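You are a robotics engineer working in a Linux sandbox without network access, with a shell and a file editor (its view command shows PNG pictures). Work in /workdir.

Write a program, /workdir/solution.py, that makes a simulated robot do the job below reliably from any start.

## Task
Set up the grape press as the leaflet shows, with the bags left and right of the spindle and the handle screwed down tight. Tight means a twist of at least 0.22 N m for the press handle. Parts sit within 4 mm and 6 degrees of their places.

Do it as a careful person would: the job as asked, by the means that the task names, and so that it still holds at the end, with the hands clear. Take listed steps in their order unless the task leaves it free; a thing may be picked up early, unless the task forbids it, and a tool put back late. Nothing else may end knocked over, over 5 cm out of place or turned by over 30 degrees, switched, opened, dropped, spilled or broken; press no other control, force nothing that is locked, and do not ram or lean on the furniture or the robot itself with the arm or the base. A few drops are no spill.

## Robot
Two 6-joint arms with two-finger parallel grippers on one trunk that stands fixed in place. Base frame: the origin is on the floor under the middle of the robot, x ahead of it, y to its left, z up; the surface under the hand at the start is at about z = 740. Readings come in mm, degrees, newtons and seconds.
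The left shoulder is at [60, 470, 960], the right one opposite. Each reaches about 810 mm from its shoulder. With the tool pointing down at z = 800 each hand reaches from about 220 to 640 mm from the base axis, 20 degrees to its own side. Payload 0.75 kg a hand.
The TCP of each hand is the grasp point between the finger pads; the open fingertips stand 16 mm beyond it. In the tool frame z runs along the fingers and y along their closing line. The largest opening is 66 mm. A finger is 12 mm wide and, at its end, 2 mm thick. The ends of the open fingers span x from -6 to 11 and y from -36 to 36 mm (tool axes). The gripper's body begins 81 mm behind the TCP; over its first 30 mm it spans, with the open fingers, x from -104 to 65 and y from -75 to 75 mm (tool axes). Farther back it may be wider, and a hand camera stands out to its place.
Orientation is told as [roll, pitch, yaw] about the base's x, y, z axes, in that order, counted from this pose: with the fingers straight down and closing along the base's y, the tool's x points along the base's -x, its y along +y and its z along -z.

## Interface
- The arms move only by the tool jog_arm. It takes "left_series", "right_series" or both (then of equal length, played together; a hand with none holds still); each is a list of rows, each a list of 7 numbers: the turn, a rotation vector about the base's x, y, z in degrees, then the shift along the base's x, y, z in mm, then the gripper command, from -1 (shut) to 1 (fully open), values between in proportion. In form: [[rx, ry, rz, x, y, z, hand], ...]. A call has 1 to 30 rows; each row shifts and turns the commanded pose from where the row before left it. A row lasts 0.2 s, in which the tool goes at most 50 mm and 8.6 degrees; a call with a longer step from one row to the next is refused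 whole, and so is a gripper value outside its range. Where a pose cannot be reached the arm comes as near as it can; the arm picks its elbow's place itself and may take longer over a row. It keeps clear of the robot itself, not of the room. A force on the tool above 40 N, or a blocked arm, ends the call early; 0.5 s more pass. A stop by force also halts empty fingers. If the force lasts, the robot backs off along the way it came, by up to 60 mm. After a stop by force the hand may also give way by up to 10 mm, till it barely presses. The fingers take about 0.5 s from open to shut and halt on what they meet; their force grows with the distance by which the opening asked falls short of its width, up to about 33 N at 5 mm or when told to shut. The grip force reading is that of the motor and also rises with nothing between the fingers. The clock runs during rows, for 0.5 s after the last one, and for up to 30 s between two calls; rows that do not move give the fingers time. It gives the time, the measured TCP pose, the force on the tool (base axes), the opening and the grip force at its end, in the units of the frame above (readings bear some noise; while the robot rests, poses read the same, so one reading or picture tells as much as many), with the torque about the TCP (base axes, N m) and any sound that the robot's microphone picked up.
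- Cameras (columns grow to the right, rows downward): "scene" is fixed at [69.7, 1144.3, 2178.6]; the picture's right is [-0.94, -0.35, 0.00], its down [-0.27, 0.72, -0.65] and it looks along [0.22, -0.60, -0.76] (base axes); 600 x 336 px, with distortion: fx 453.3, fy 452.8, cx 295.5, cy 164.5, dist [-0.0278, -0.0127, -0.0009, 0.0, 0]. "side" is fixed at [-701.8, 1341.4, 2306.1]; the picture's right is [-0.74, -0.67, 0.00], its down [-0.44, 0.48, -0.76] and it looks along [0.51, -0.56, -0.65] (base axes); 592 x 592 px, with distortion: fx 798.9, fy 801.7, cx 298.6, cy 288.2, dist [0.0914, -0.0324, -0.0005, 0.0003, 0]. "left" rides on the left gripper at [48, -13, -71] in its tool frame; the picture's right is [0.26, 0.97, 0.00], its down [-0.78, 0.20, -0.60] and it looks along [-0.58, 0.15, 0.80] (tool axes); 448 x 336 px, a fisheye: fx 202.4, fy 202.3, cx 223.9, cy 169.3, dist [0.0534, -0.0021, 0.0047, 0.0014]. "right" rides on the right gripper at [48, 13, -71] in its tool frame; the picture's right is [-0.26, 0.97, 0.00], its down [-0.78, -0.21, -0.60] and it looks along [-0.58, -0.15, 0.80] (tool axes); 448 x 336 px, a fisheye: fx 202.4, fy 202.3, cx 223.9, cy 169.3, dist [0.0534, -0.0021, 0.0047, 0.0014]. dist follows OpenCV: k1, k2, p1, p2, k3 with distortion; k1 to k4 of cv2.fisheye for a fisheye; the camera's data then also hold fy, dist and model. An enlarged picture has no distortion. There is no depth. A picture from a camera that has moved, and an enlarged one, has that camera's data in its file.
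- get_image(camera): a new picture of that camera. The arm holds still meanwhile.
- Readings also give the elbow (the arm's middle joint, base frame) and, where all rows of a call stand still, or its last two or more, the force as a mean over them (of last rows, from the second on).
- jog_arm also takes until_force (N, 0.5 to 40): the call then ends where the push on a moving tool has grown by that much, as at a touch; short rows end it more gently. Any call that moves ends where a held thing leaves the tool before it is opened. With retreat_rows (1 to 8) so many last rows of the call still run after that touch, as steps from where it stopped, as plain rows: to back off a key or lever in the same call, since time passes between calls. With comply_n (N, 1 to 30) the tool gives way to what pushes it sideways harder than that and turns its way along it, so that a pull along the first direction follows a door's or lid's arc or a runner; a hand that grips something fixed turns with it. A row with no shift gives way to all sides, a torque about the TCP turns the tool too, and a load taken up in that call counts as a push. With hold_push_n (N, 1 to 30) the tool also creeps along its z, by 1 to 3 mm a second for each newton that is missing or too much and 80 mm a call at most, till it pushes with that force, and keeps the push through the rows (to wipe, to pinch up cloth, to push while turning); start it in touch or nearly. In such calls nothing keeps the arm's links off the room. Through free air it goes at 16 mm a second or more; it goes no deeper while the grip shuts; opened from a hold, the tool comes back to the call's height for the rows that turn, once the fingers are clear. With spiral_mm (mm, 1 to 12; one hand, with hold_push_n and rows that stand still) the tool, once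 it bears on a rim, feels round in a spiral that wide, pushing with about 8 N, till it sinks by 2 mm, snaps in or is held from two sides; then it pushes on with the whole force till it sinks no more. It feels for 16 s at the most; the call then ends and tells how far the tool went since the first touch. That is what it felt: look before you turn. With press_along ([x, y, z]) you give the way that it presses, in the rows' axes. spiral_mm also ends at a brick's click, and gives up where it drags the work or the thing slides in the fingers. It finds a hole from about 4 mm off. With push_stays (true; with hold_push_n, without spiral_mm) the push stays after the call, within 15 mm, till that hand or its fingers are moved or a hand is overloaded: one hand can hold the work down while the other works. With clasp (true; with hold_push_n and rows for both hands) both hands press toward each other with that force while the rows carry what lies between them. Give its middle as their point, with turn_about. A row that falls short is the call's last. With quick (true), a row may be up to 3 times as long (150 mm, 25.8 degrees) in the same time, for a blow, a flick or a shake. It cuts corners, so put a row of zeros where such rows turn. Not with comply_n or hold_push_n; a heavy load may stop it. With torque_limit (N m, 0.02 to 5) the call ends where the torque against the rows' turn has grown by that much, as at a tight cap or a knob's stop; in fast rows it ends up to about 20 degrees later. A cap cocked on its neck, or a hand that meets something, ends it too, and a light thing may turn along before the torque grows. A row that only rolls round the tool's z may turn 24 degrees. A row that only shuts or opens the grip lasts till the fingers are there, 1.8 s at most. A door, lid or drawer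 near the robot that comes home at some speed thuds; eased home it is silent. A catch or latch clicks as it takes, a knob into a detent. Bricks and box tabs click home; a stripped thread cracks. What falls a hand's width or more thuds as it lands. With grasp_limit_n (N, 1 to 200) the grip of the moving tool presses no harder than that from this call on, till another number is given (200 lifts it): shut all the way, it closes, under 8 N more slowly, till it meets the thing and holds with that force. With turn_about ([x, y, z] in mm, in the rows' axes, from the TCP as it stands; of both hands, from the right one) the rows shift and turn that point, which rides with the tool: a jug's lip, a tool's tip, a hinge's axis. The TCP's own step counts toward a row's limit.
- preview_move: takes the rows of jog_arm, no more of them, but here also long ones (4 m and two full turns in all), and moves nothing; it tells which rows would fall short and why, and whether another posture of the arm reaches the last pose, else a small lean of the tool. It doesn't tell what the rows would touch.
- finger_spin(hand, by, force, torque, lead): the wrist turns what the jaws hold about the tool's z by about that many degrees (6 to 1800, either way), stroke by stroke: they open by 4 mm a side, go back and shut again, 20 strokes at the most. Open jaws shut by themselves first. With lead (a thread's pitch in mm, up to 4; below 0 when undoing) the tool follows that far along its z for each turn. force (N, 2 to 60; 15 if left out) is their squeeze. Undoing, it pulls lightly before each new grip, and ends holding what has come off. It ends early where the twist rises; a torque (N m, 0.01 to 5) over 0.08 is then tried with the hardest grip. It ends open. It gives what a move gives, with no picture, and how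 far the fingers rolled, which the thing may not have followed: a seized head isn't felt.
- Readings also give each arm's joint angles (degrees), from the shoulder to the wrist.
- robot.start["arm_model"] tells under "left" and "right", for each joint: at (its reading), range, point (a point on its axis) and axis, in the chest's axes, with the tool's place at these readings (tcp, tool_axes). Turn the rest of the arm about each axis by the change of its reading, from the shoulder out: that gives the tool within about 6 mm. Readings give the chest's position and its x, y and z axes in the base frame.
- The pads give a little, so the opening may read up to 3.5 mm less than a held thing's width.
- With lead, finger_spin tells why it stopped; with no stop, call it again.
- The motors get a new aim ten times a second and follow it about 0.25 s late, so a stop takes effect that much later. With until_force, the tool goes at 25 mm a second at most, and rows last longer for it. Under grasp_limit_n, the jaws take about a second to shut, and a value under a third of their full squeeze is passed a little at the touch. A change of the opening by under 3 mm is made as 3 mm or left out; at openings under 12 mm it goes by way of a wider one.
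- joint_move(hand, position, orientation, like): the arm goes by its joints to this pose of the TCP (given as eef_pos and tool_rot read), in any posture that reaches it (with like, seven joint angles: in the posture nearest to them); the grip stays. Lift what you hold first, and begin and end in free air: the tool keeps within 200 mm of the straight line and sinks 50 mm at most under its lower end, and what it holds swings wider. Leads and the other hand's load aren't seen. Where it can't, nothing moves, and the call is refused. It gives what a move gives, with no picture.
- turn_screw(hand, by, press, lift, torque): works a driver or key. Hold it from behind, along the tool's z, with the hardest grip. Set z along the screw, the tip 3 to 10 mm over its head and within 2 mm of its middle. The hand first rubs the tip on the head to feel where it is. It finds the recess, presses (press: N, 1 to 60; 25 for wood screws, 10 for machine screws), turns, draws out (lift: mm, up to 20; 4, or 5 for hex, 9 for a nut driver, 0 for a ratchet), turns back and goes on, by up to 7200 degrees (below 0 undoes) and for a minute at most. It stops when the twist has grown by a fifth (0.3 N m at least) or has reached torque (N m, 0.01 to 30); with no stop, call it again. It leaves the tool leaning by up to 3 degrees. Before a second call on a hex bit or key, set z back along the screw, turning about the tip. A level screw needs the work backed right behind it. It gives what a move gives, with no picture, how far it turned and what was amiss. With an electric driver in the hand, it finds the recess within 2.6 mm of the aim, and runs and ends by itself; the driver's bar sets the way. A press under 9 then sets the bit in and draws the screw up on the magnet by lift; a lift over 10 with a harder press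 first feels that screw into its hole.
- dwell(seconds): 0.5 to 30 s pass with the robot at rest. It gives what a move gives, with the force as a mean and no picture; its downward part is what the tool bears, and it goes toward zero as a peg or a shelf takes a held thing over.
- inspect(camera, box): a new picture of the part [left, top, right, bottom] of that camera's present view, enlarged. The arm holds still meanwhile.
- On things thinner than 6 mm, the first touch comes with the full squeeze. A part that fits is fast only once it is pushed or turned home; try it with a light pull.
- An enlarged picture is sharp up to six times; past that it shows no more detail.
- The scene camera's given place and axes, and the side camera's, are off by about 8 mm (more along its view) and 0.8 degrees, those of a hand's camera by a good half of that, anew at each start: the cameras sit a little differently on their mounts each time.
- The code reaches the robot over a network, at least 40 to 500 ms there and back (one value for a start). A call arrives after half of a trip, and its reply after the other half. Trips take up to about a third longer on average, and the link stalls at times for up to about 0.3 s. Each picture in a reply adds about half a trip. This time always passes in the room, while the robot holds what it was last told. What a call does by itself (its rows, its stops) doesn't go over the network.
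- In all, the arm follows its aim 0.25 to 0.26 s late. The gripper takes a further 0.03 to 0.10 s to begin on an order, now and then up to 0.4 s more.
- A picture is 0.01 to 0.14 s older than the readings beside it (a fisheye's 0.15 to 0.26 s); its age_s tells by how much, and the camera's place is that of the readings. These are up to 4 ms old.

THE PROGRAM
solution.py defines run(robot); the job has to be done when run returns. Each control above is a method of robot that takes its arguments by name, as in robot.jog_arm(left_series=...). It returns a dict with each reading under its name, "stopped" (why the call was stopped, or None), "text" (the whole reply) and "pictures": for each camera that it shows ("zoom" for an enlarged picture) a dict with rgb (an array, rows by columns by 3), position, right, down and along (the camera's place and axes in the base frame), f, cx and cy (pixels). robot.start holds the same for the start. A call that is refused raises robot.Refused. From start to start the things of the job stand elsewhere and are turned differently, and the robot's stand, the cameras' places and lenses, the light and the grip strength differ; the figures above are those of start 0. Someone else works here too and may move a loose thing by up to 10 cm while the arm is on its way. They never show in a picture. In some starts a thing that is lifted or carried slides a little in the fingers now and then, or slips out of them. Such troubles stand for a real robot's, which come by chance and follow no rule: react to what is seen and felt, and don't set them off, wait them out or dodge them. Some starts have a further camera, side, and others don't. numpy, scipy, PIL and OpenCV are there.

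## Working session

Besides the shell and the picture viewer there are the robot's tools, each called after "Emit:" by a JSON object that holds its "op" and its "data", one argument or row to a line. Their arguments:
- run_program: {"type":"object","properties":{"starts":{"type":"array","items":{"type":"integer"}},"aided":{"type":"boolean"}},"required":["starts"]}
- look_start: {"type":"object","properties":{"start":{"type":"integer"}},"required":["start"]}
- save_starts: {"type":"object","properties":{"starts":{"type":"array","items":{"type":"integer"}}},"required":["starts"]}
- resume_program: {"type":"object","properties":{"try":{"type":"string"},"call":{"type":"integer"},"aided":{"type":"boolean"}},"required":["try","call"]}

Start 0 reads:
time_s: 0.0
left_eef_pos: [435.5, 349.2, 1031.0]
left_tool_rot: [0.2, 0.9, 0.0]
left_force: [0.0, 0.4, 0.4]
left_moment: [-0.04, 0.0, -0.03]
left_grip_width: 65.9
left_finger_force: 0.0
left_joint angles: [17.8, 7.5, 0.0, 86.1, 0.1, 87.4, 17.7]
left_elbow: [154.1, 440.1, 1249.8]
right_eef_pos: [287.6, -23.0, 1037.8]
right_tool_rot: [-0.9, 0.5, 0.3]
right_force: [0.2, 2.6, 0.3]
right_moment: [0.03, 0.04, 0.01]
right_grip_width: 65.9
right_finger_force: 0.0
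right_joint angles: [63.0, 32.1, 0.0, 47.2, 0.0, 101.6, 62.7]
right_elbow: [155.1, -283.0, 1182.1]
chest position: [-0.1, 0.0, 960.2]
chest axes: [[1.0, 0.0, 0.0], [0.0, 1.0, 0.0], [0.0, 0.0, 1.0]]
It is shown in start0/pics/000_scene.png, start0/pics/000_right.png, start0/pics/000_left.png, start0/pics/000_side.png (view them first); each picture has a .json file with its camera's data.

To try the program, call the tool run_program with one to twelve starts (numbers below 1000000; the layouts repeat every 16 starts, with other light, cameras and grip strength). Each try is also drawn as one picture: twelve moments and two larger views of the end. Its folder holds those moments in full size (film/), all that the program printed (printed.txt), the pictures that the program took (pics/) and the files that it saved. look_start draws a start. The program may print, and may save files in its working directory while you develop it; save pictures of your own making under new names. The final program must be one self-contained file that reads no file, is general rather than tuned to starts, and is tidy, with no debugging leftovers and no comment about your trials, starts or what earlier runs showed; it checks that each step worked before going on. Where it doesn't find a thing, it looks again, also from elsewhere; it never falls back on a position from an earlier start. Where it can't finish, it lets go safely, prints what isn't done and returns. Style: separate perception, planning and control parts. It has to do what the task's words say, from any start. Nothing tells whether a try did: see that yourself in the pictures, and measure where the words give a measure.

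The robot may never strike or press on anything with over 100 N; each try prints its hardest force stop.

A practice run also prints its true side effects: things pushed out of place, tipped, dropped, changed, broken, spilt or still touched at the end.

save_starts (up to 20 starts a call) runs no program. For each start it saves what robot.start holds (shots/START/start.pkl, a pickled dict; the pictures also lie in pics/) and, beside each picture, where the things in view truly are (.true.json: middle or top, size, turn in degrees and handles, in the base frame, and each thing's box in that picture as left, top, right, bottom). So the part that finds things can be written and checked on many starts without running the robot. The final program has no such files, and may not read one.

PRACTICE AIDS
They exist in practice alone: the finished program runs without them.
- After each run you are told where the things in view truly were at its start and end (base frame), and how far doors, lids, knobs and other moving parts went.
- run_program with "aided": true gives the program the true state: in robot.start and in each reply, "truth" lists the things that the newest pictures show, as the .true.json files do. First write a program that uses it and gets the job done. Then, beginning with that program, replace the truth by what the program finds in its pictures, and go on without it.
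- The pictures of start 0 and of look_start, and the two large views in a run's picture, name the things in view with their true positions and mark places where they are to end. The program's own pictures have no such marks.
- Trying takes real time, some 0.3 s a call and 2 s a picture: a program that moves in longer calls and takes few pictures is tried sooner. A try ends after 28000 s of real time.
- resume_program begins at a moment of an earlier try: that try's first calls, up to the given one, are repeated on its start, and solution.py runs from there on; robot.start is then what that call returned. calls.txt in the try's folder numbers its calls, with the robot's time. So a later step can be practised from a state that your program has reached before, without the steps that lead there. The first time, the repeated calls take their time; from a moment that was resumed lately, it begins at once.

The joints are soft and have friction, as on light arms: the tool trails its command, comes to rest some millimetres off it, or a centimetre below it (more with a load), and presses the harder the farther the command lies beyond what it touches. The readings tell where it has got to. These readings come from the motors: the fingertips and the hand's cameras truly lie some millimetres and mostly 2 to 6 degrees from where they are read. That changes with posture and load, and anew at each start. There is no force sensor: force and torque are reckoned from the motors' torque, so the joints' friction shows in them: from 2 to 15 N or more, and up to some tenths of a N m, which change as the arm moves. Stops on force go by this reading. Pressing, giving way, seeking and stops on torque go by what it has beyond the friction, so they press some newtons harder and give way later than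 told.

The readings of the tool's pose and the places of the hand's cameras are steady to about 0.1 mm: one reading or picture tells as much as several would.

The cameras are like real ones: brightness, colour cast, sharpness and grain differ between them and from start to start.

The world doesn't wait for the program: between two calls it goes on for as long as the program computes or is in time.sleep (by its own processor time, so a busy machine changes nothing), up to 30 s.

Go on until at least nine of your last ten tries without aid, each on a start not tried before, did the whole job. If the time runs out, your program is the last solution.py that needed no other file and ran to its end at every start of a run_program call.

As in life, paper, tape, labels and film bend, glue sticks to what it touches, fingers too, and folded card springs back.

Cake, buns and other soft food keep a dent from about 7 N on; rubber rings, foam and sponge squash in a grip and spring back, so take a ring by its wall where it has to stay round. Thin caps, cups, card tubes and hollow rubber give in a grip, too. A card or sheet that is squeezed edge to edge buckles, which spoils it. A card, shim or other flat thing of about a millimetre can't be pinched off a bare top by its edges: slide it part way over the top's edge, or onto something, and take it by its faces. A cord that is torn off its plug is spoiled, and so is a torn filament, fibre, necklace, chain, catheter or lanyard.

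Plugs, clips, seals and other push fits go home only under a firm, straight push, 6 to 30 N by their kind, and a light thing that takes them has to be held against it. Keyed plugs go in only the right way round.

```bash
cd /workdir; ls -laR . | head -60; for f in start0/pics/*.json; do echo $f; cat $f; echo; done; nproc; free -g; python3 -V; pip list 2>/dev/null
```

```text
.:
total 16
drwxr-xr-x  4 agent agent 4096 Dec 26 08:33 .
drwxr-xr-x 22 root  root  4096 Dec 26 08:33 ..
drwxr-xr-x  2 agent agent 4096 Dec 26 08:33 pics
drwxr-xr-x  3 agent agent 4096 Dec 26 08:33 start0

./pics:
total 8
drwxr-xr-x 2 agent agent 4096 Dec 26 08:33 .
drwxr-xr-x 4 agent agent 4096 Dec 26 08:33 ..

./start0:
total 12
drwxr-xr-x 3 agent agent 4096 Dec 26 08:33 .
drwxr-xr-x 4 agent agent 4096 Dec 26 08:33 ..
drwxr-xr-x 2 agent agent 4096 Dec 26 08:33 pics

./start0/pics:
total 1340
drwxr-xr-x 2 agent agent   4096 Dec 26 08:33 .
drwxr-xr-x 3 agent agent   4096 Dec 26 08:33 ..
-rw-r--r-- 1 agent agent    270 Jan  1  1970 000_left.json
-rw-r--r-- 1 agent agent 236148 Jan  1  1970 000_left.png
-rw-r--r-- 1 agent agent    274 Jan  1  1970 000_right.json
-rw-r--r-- 1 agent agent 233876 Jan  1  1970 000_right.png
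-rw-r--r-- 1 agent agent    273 Jan  1  1970 000_scene.json
-rw-r--r-- 1 agent agent 353331 Jan  1  1970 000_scene.png
-rw-r--r-- 1 agent agent    278 Jan  1  1970 000_side.json
-rw-r--r-- 1 agent agent 515591 Jan  1  1970 000_side.png
start0/pics/000_left.json
{"position": [388.6, 336.9, 1101.7], "right": [-0.2547, 0.967, 0.0075], "down": [0.7856, 0.2023, 0.5848], "along": [0.5639, 0.1548, -0.8112], "f": 202.4, "cx": 223.9, "cy": 169.3, "fy": 202.3, "dist": [0.0534, -0.0021, 0.0047, 0.0014], "model": "fisheye", "age_s": 0.24}
start0/pics/000_right.json
{"position": [240.1, -10.4, 1109.3], "right": [0.2514, 0.9678, -0.0169], "down": [0.7814, -0.1926, 0.5935], "along": [0.5711, -0.1624, -0.8046], "f": 202.4, "cx": 223.9, "cy": 169.3, "fy": 202.3, "dist": [0.0534, -0.0021, 0.0047, 0.0014], "model": "fisheye", "age_s": 0.199}
start0/pics/000_scene.json
{"position": [69.7, 1144.3, 2178.6], "right": [-0.9373, -0.3485, 0.0], "down": [-0.2662, 0.7159, -0.6454], "along": [0.2249, -0.605, -0.7638], "f": 453.3, "cx": 295.5, "cy": 164.5, "fy": 452.8, "dist": [-0.0278, -0.0127, -0.0009, 0.0, 0], "model": "radial", "age_s": 0.038}
start0/pics/000_side.json
{"position": [-701.8, 1341.4, 2306.1], "right": [-0.7382, -0.6746, 0.0], "down": [-0.4362, 0.4774, -0.7628], "along": [0.5145, -0.5631, -0.6467], "f": 798.9, "cx": 298.6, "cy": 288.2, "fy": 801.7, "dist": [0.0914, -0.0324, -0.0005, 0.0003, 0], "model": "radial", "age_s": 0.028}
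2
               total        used        free      shared  buff/cache   available
Mem:               3           0           3           0           0           3
Swap:              0           0           0
Python 3.13.15
```

View /workdir/start0/pics/000_scene.png

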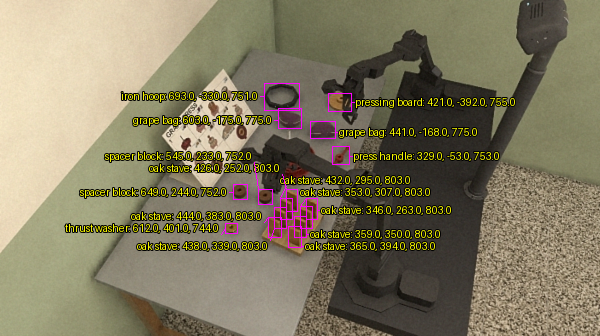

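View /workdir/start0/pics/000_right.png

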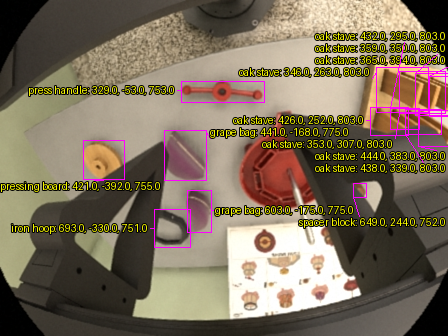

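View /workdir/start0/pics/000_left.png

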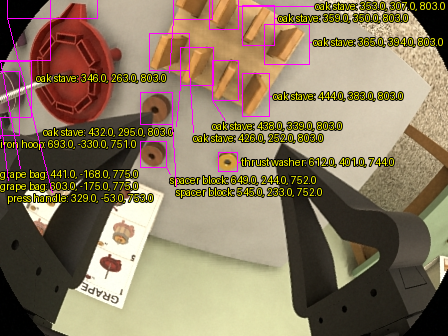

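View /workdir/start0/pics/000_side.png

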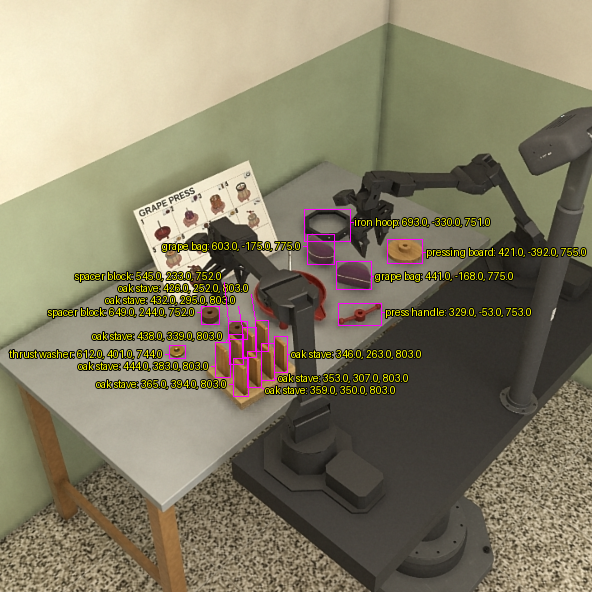

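Emit:
{"op": "save_starts", "data": {
  "starts": [0,1,2,3,4,5,6,7,8,9,10,11,12,13,14,15]
}}

```text
shots/0: start.pkl, pics/000_scene.true.json, pics/000_right.true.json, pics/000_left.true.json, pics/000_side.true.json
shots/1: start.pkl, pics/000_scene.true.json, pics/000_right.true.json, pics/000_left.true.json, pics/000_side.true.json
shots/2: start.pkl, pics/000_scene.true.json, pics/000_right.true.json, pics/000_left.true.json, pics/000_side.true.json
shots/3: start.pkl, pics/000_scene.true.json, pics/000_right.true.json, pics/000_left.true.json, pics/000_side.true.json
shots/4: start.pkl, pics/000_scene.true.json, pics/000_right.true.json, pics/000_left.true.json, pics/000_side.true.json
shots/5: start.pkl, pics/000_scene.true.json, pics/000_right.true.json, pics/000_left.true.json, pics/000_side.true.json
shots/6: start.pkl, pics/000_scene.true.json, pics/000_right.true.json, pics/000_left.true.json, pics/000_side.true.json
shots/7: start.pkl, pics/000_scene.true.json, pics/000_right.true.json, pics/000_left.true.json, pics/000_side.true.json
shots/8: start.pkl, pics/000_scene.true.json, pics/000_right.true.json, pics/000_left.true.json, pics/000_side.true.json
shots/9: start.pkl, pics/000_scene.true.json, pics/000_right.true.json, pics/000_left.true.json, pics/000_side.true.json
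shots/10: start.pkl, pics/000_scene.true.json, pics/000_right.true.json, pics/000_left.true.json, pics/000_side.true.json
shots/11: start.pkl, pics/000_scene.true.json, pics/000_right.true.json, pics/000_left.true.json, pics/000_side.true.json
shots/12: start.pkl, pics/000_scene.true.json, pics/000_right.true.json, pics/000_left.true.json, pics/000_side.true.json
shots/13: start.pkl, pics/000_scene.true.json, pics/000_right.true.json, pics/000_left.true.json, pics/000_side.true.json
shots/14: start.pkl, pics/000_scene.true.json, pics/000_right.true.json, pics/000_left.true.json, pics/000_side.true.json
shots/15: start.pkl, pics/000_scene.true.json, pics/000_right.true.json, pics/000_left.true.json, pics/000_side.true.json
```

```bash
cd /workdir; python3 -c "
import numpy, scipy, PIL, cv2; print(numpy.__version__, scipy.__version__, PIL.__version__, cv2.__version__)"; python3 -c "help('modules')" 2>/dev/null | head -100; which gcc g++ cc
```

```text
2.3.5 1.16.1 12.3.0 4.12.0

Please wait a moment while I gather a list of all available modules...

OpenGL              _stat               fcntl               readline
PIL                 _statistics         filecmp             reprlib
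__future__          _string             fileinput           resource
__hello__           _strptime           fnmatch             rlcompleter
__phello__          _struct             fractions           robot_link
_abc                _suggestions        fsspec              runpy
_aix_support        _symtable           ftplib              sched
_android_support    _sysconfig          functools           scipy
_apple_support      _sysconfigdata__linux_x86_64-linux-gnu gc                  secrets
_ast                _testbuffer         genericpath         select
_asyncio            _testcapi           getopt              selectors
_bisect             _testclinic         getpass             shelve
_blake2             _testclinic_limited gettext             shlex
_bz2                _testexternalinspection glfw                shutil
_codecs             _testimportmultiple glob                signal
_codecs_cn          _testinternalcapi   graphlib            site
_codecs_hk          _testlimitedcapi    grp                 smtplib
_codecs_iso2022     _testmultiphase     gzip                socket
_codecs_jp          _testsinglephase    hashlib             socketserver
_codecs_kr          _thread             heapq               sqlite3
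_codecs_tw          _threading_local    hmac                sre_compile
_collections        _tokenize           html                sre_constants
_collections_abc    _tracemalloc        http                sre_parse
_colorize           _typing             idlelib             ssl
_compat_pickle      _uuid               imaplib             stat
_compression        _warnings           importlib           statistics
_contextvars        _weakref            importlib_resources string
_csv                _weakrefset         inspect             stringprep
_ctypes             _xxtestfuzz         io                  struct
_ctypes_test        _zoneinfo           ipaddress           subprocess
_curses             abc                 itertools           symtable
_curses_panel       absl                json                sys
_datetime           antigravity         keyword             sysconfig
_dbm                argparse            linecache           syslog
_decimal            array               locale              tabnanny
_elementtree        ast                 logging             tarfile
_functools          asyncio             lzma                tempfile
_gdbm               atexit              mailbox             termios
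_hashlib            base64              marshal             test
_heapq              bdb                 math                textwrap
_imp                binascii            mimetypes           this
_interpchannels     bisect              mmap                threading
_interpqueues       builtins            modulefinder        time
_interpreters       bz2                 mujoco              timeit
_io                 cProfile            multiprocessing     tkinter
_ios_support        calendar            netrc               token
_json               cmath               ntpath              tokenize
_locale             cmd                 nturl2path          tomllib
_lsprof             code                numbers             trace
_lzma               codecs              numpy               traceback
_markupbase         codeop              opcode              tracemalloc
_md5                collections         operator            tty
_multibytecodec     colorsys            optparse            turtle
_multiprocessing    compileall          os                  turtledemo
_opcode             concurrent          pathlib             types
_opcode_metadata    configparser        pdb                 typing
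_operator           contextlib          pickle              typing_extensions
_osx_support        contextvars         pickletools         unicodedata
_pickle             copy                pkgutil             unittest
_posixshmem         copyreg             platform            urllib
_posixsubprocess    csv                 plistlib            uuid
_py_abc             ctypes              poplib              venv
_pydatetime         curses              posix               warnings
_pydecimal          cv2                 posixpath           wave
_pyio               dataclasses         pprint              weakref
_pylong             datetime            profile             webbrowser
_pyrepl             dbm                 pstats              wsgiref
_queue              decimal             pty                 xml
_random             difflib             pwd                 xmlrpc
_sha1               dis                 py_compile          xxlimited
_sha2               doctest             pyclbr              xxlimited_35
_sha3               email               pydoc               xxsubtype
_signal             encodings           pydoc_data          zipapp
_sitebuiltins       ensurepip           pyexpat             zipfile
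_socket             enum                queue               zipimport
_sqlite3            errno               quopri              zipp
_sre                etils               random              zlib
_ssl                faulthandler        re                  zoneinfo

Enter any module name to get more help.  Or, type "modules spam" to search
for modules whose name or summary contain the string "spam".
which: no gcc in (/usr/local/sbin:/usr/local/bin:/usr/sbin:/usr/bin:/sbin:/bin)
which: no g++ in (/usr/local/sbin:/usr/local/bin:/usr/sbin:/usr/bin:/sbin:/bin)
which: no cc in (/usr/local/sbin:/usr/local/bin:/usr/sbin:/usr/bin:/sbin:/bin)
```

```bash
cd /workdir; ls shots/0 shots/0/pics shots/1/pics; cat shots/0/pics/000_scene.true.json; echo; python3 -c "
import pickle
d=pickle.load(open('shots/0/start.pkl','rb'))
for k,v in d.items():
    if k=='pictures':
        for c,p in v.items(): print(c,{a:(b if a!='rgb' else b.shape) for a,b in p.items()})
    else: print(k,repr(v))
"
```

```text
shots/0:
pics
start.pkl

shots/0/pics:
000_left.json
000_left.png
000_left.true.json
000_right.json
000_right.png
000_right.true.json
000_scene.json
000_scene.png
000_scene.true.json
000_side.json
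000_side.png
000_side.true.json

shots/1/pics:
000_left.json
000_left.png
000_left.true.json
000_right.json
000_right.png
000_right.true.json
000_scene.json
000_scene.png
000_scene.true.json
000_side.json
000_side.png
000_side.true.json
{"time_s": 0.0, "things": [{"name": "oak stave", "centre": [365.0, 394.0, 803.0], "size": [10.0, 42.0, 115.0], "yaw": -98.0, "tilt": 0, "foot_top_z": [746.0, 861.0], "box": [288, 226, 301, 247]}, {"name": "oak stave", "centre": [359.0, 350.0, 803.0], "size": [10.0, 42.0, 115.0], "yaw": -98.0, "tilt": 0, "foot_top_z": [746.0, 861.0], "box": [294, 216, 306, 237]}, {"name": "oak stave", "centre": [353.0, 307.0, 803.0], "size": [10.0, 42.0, 115.0], "yaw": -98.0, "tilt": 0, "foot_top_z": [746.0, 861.0], "box": [300, 206, 312, 228]}, {"name": "oak stave", "centre": [346.0, 263.0, 803.0], "size": [10.0, 42.0, 115.0], "yaw": -98.0, "tilt": 0, "foot_top_z": [746.0, 861.0], "box": [306, 198, 317, 219]}, {"name": "oak stave", "centre": [444.0, 383.0, 803.0], "size": [10.0, 42.0, 115.0], "yaw": -98.0, "tilt": 0, "foot_top_z": [746.0, 861.0], "box": [268, 217, 281, 237]}, {"name": "oak stave", "centre": [438.0, 339.0, 803.0], "size": [10.0, 42.0, 115.0], "yaw": -98.0, "tilt": 0, "foot_top_z": [746.0, 861.0], "box": [274, 207, 286, 228]}, {"name": "oak stave", "centre": [432.0, 295.0, 803.0], "size": [10.0, 42.0, 115.0], "yaw": -98.0, "tilt": 0, "foot_top_z": [746.0, 861.0], "box": [280, 198, 292, 219]}, {"name": "oak stave", "centre": [426.0, 252.0, 803.0], "size": [10.0, 42.0, 115.0], "yaw": -98.0, "tilt": 0, "foot_top_z": [746.0, 861.0], "box": [286, 189, 297, 211]}, {"name": "iron hoop", "centre": [693.0, -330.0, 751.0], "size": [152.0, 152.0, 22.0], "yaw": 89.0, "tilt": 0, "foot_top_z": [740.0, 762.0], "box": [264, 83, 299, 110]}, {"name": "grape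 bag", "centre": [441.0, -168.0, 775.0], "size": [46.0, 107.0, 70.0], "yaw": -67.0, "tilt": 0, "foot_top_z": [740.0, 810.0], "box": [310, 121, 335, 138]}, {"name": "grape bag", "centre": [603.0, -175.0, 775.0], "size": [46.0, 107.0, 70.0], "yaw": 83.0, "tilt": 0, "foot_top_z": [740.0, 810.0], "box": [278, 108, 301, 128]}, {"name": "pressing board", "centre": [421.0, -392.0, 755.0], "size": [114.0, 114.0, 30.0], "yaw": -180.0, "tilt": 0, "foot_top_z": [740.0, 770.0], "box": [328, 93, 351, 111]}, {"name": "spacer block", "centre": [649.0, 244.0, 752.0], "size": [52.0, 49.0, 24.0], "yaw": 40.0, "tilt": 0, "foot_top_z": [740.0, 764.0], "box": [233, 184, 247, 199]}, {"name": "spacer block", "centre": [545.0, 233.0, 752.0], "size": [52.0, 49.0, 24.0], "yaw": -142.0, "tilt": 0, "foot_top_z": [740.0, 764.0], "box": [258, 189, 272, 204]}, {"name": "thrust washer", "centre": [612.0, 401.0, 744.0], "size": [42.0, 40.0, 9.0], "yaw": -2.0, "tilt": 0, "foot_top_z": [740.0, 749.0], "box": [225, 223, 237, 233]}, {"name": "press handle", "centre": [329.0, -53.0, 753.0], "size": [146.0, 32.0, 27.0], "yaw": -107.0, "tilt": 0, "foot_top_z": [740.0, 767.0], "box": [332, 146, 349, 164]}]}
stopped None
text 'time_s: 0.0\nleft_eef_pos: [435.5, 349.2, 1031.0]\nleft_tool_rot: [0.2, 0.9, 0.0]\nleft_force: [0.0, 0.4, 0.4]\nleft_moment: [-0.04, 0.0, -0.03]\nleft_grip_width: 65.9\nleft_finger_force: 0.0\nleft_joint angles: [17.8, 7.5, 0.0, 86.1, 0.1, 87.4, 17.7]\nleft_elbow: [154.1, 440.1, 1249.8]\nright_eef_pos: [287.6, -23.0, 1037.8]\nright_tool_rot: [-0.9, 0.5, 0.3]\nright_force: [0.2, 2.6, 0.3]\nright_moment: [0.03, 0.04, 0.01]\nright_grip_width: 65.9\nright_finger_force: 0.0\nright_joint angles: [63.0, 32.1, 0.0, 47.2, 0.0, 101.6, 62.7]\nright_elbow: [155.1, -283.0, 1182.1]\nchest position: [-0.1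, 0.0, 960.2]\nchest axes: [[1.0, 0.0, 0.0], [0.0, 1.0, 0.0], [0.0, 0.0, 1.0]]'
time_s 0.0
left_eef_pos [435.5, 349.2, 1031.0]
left_tool_rot [0.2, 0.9, 0.0]
left_force [0.0, 0.4, 0.4]
left_moment [-0.04, 0.0, -0.03]
left_grip_width 65.9
left_finger_force 0.0
left_joint angles [17.8, 7.5, 0.0, 86.1, 0.1, 87.4, 17.7]
left_elbow [154.1, 440.1, 1249.8]
right_eef_pos [287.6, -23.0, 1037.8]
right_tool_rot [-0.9, 0.5, 0.3]
right_force [0.2, 2.6, 0.3]
right_moment [0.03, 0.04, 0.01]
right_grip_width 65.9
right_finger_force 0.0
right_joint angles [63.0, 32.1, 0.0, 47.2, 0.0, 101.6, 62.7]
right_elbow [155.1, -283.0, 1182.1]
chest position [-0.1, 0.0, 960.2]
chest axes [[1.0, 0.0, 0.0], [0.0, 1.0, 0.0], [0.0, 0.0, 1.0]]
scene {'position': array([  69.7, 1144.3, 2178.6]), 'right': array([-0.9373, -0.3485,  0.    ]), 'down': array([-0.2662,  0.7159, -0.6454]), 'along': array([ 0.2249, -0.605 , -0.7638]), 'f': 453.3, 'cx': 295.5, 'cy': 164.5, 'fy': 452.8, 'dist': array([-0.0278, -0.0127, -0.0009,  0.    ,  0.    ]), 'model': 'radial', 'age_s': 0.038, 'rgb': (336, 600, 3)}
right {'position': array([ 240.1,  -10.4, 1109.3]), 'right': array([ 0.2514,  0.9678, -0.0169]), 'down': array([ 0.7814, -0.1926,  0.5935]), 'along': array([ 0.5711, -0.1624, -0.8046]), 'f': 202.4, 'cx': 223.9, 'cy': 169.3, 'fy': 202.3, 'dist': array([ 0.0534, -0.0021,  0.0047,  0.0014]), 'model': 'fisheye', 'age_s': 0.199, 'rgb': (336, 448, 3)}
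left {'position': array([ 388.6,  336.9, 1101.7]), 'right': array([-0.2547,  0.967 ,  0.0075]), 'down': array([0.7856, 0.2023, 0.5848]), 'along': array([ 0.5639,  0.1548, -0.8112]), 'f': 202.4, 'cx': 223.9, 'cy': 169.3, 'fy': 202.3, 'dist': array([ 0.0534, -0.0021,  0.0047,  0.0014]), 'model': 'fisheye', 'age_s': 0.24, 'rgb': (336, 448, 3)}
side {'position': array([-701.8, 1341.4, 2306.1]), 'right': array([-0.7382, -0.6746,  0.    ]), 'down': array([-0.4362,  0.4774, -0.7628]), 'along': array([ 0.5145, -0.5631, -0.6467]), 'f': 798.9, 'cx': 298.6, 'cy': 288.2, 'fy': 801.7, 'dist': array([ 0.0914, -0.0324, -0.0005,  0.0003,  0.    ]), 'model': 'radial', 'age_s': 0.028, 'rgb': (592, 592, 3)}
arm_model {'left': {'at': [17.79, 7.54, 0.01, 86.07, 0.08, 87.38, 17.71], 'range': [[-175.0, 175.0], [-104.0, 70.0], [0.0, 0.0], [2.0, 178.0], [-175.0, 175.0], [-105.0, 126.0], [-175.0, 175.0]], 'point': [[60.0, 470.0, -48.0], [60.0, 470.0, 0.0], [60.0, 470.0, 0.0], [153.7, 439.9, 289.6], [343.7, 378.9, 277.0], [438.8, 348.4, 270.7], [437.0, 348.9, 166.0]], 'axis': [[0.0, 0.0, -1.0], [0.3056, 0.9522, 0.0], [0.0, 0.0, 0.0], [0.3056, 0.9522, 0.0], [-0.9503, 0.305, 0.063], [0.3055, 0.9522, -0.0014], [0.0169, -0.004, 0.9999]], 'slides': [False, False, False, False, False, False, False], 'tcp': [435.5, 349.2, 71.0], 'tool_axes': [[-0.9999, 0.0005, 0.0161], [0.0006, 1.0, 0.004], [-0.0161, 0.004, -0.9999]]}, 'right': {'at': [63.02, 32.14, 0.0, 47.24, 0.05, 101.6, 62.66], 'range': [[-175.0, 175.0], [-104.0, 70.0], [0.0, 0.0], [2.0, 178.0], [-175.0, 175.0], [-105.0, 126.0], [-175.0, 175.0]], 'point': [[60.0, -470.0, -48.1], [60.0, -470.0, 0.0], [60.0, -470.0, 0.0], [155.3, -282.8, 222.3], [244.4, -107.6, 259.2], [289.0, -20.0, 277.6], [288.1, -21.6, 172.8]], 'axis': [[0.0, 0.0, 1.0], [-0.8912, 0.4536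, 0.0], [0.0, 0.0, 0.0], [-0.8912, 0.4536, 0.0], [0.4459, 0.876, 0.1841], [-0.8913, 0.4535, 0.0008], [-0.0086, -0.0151, -0.9999]], 'slides': [False, False, False, False, False, False, False], 'tcp': [287.4, -23.0, 77.9], 'tool_axes': [[-1.0, -0.0056, 0.0079], [-0.0057, 0.9999, -0.015], [-0.0078, -0.0151, -0.9999]]}}
```

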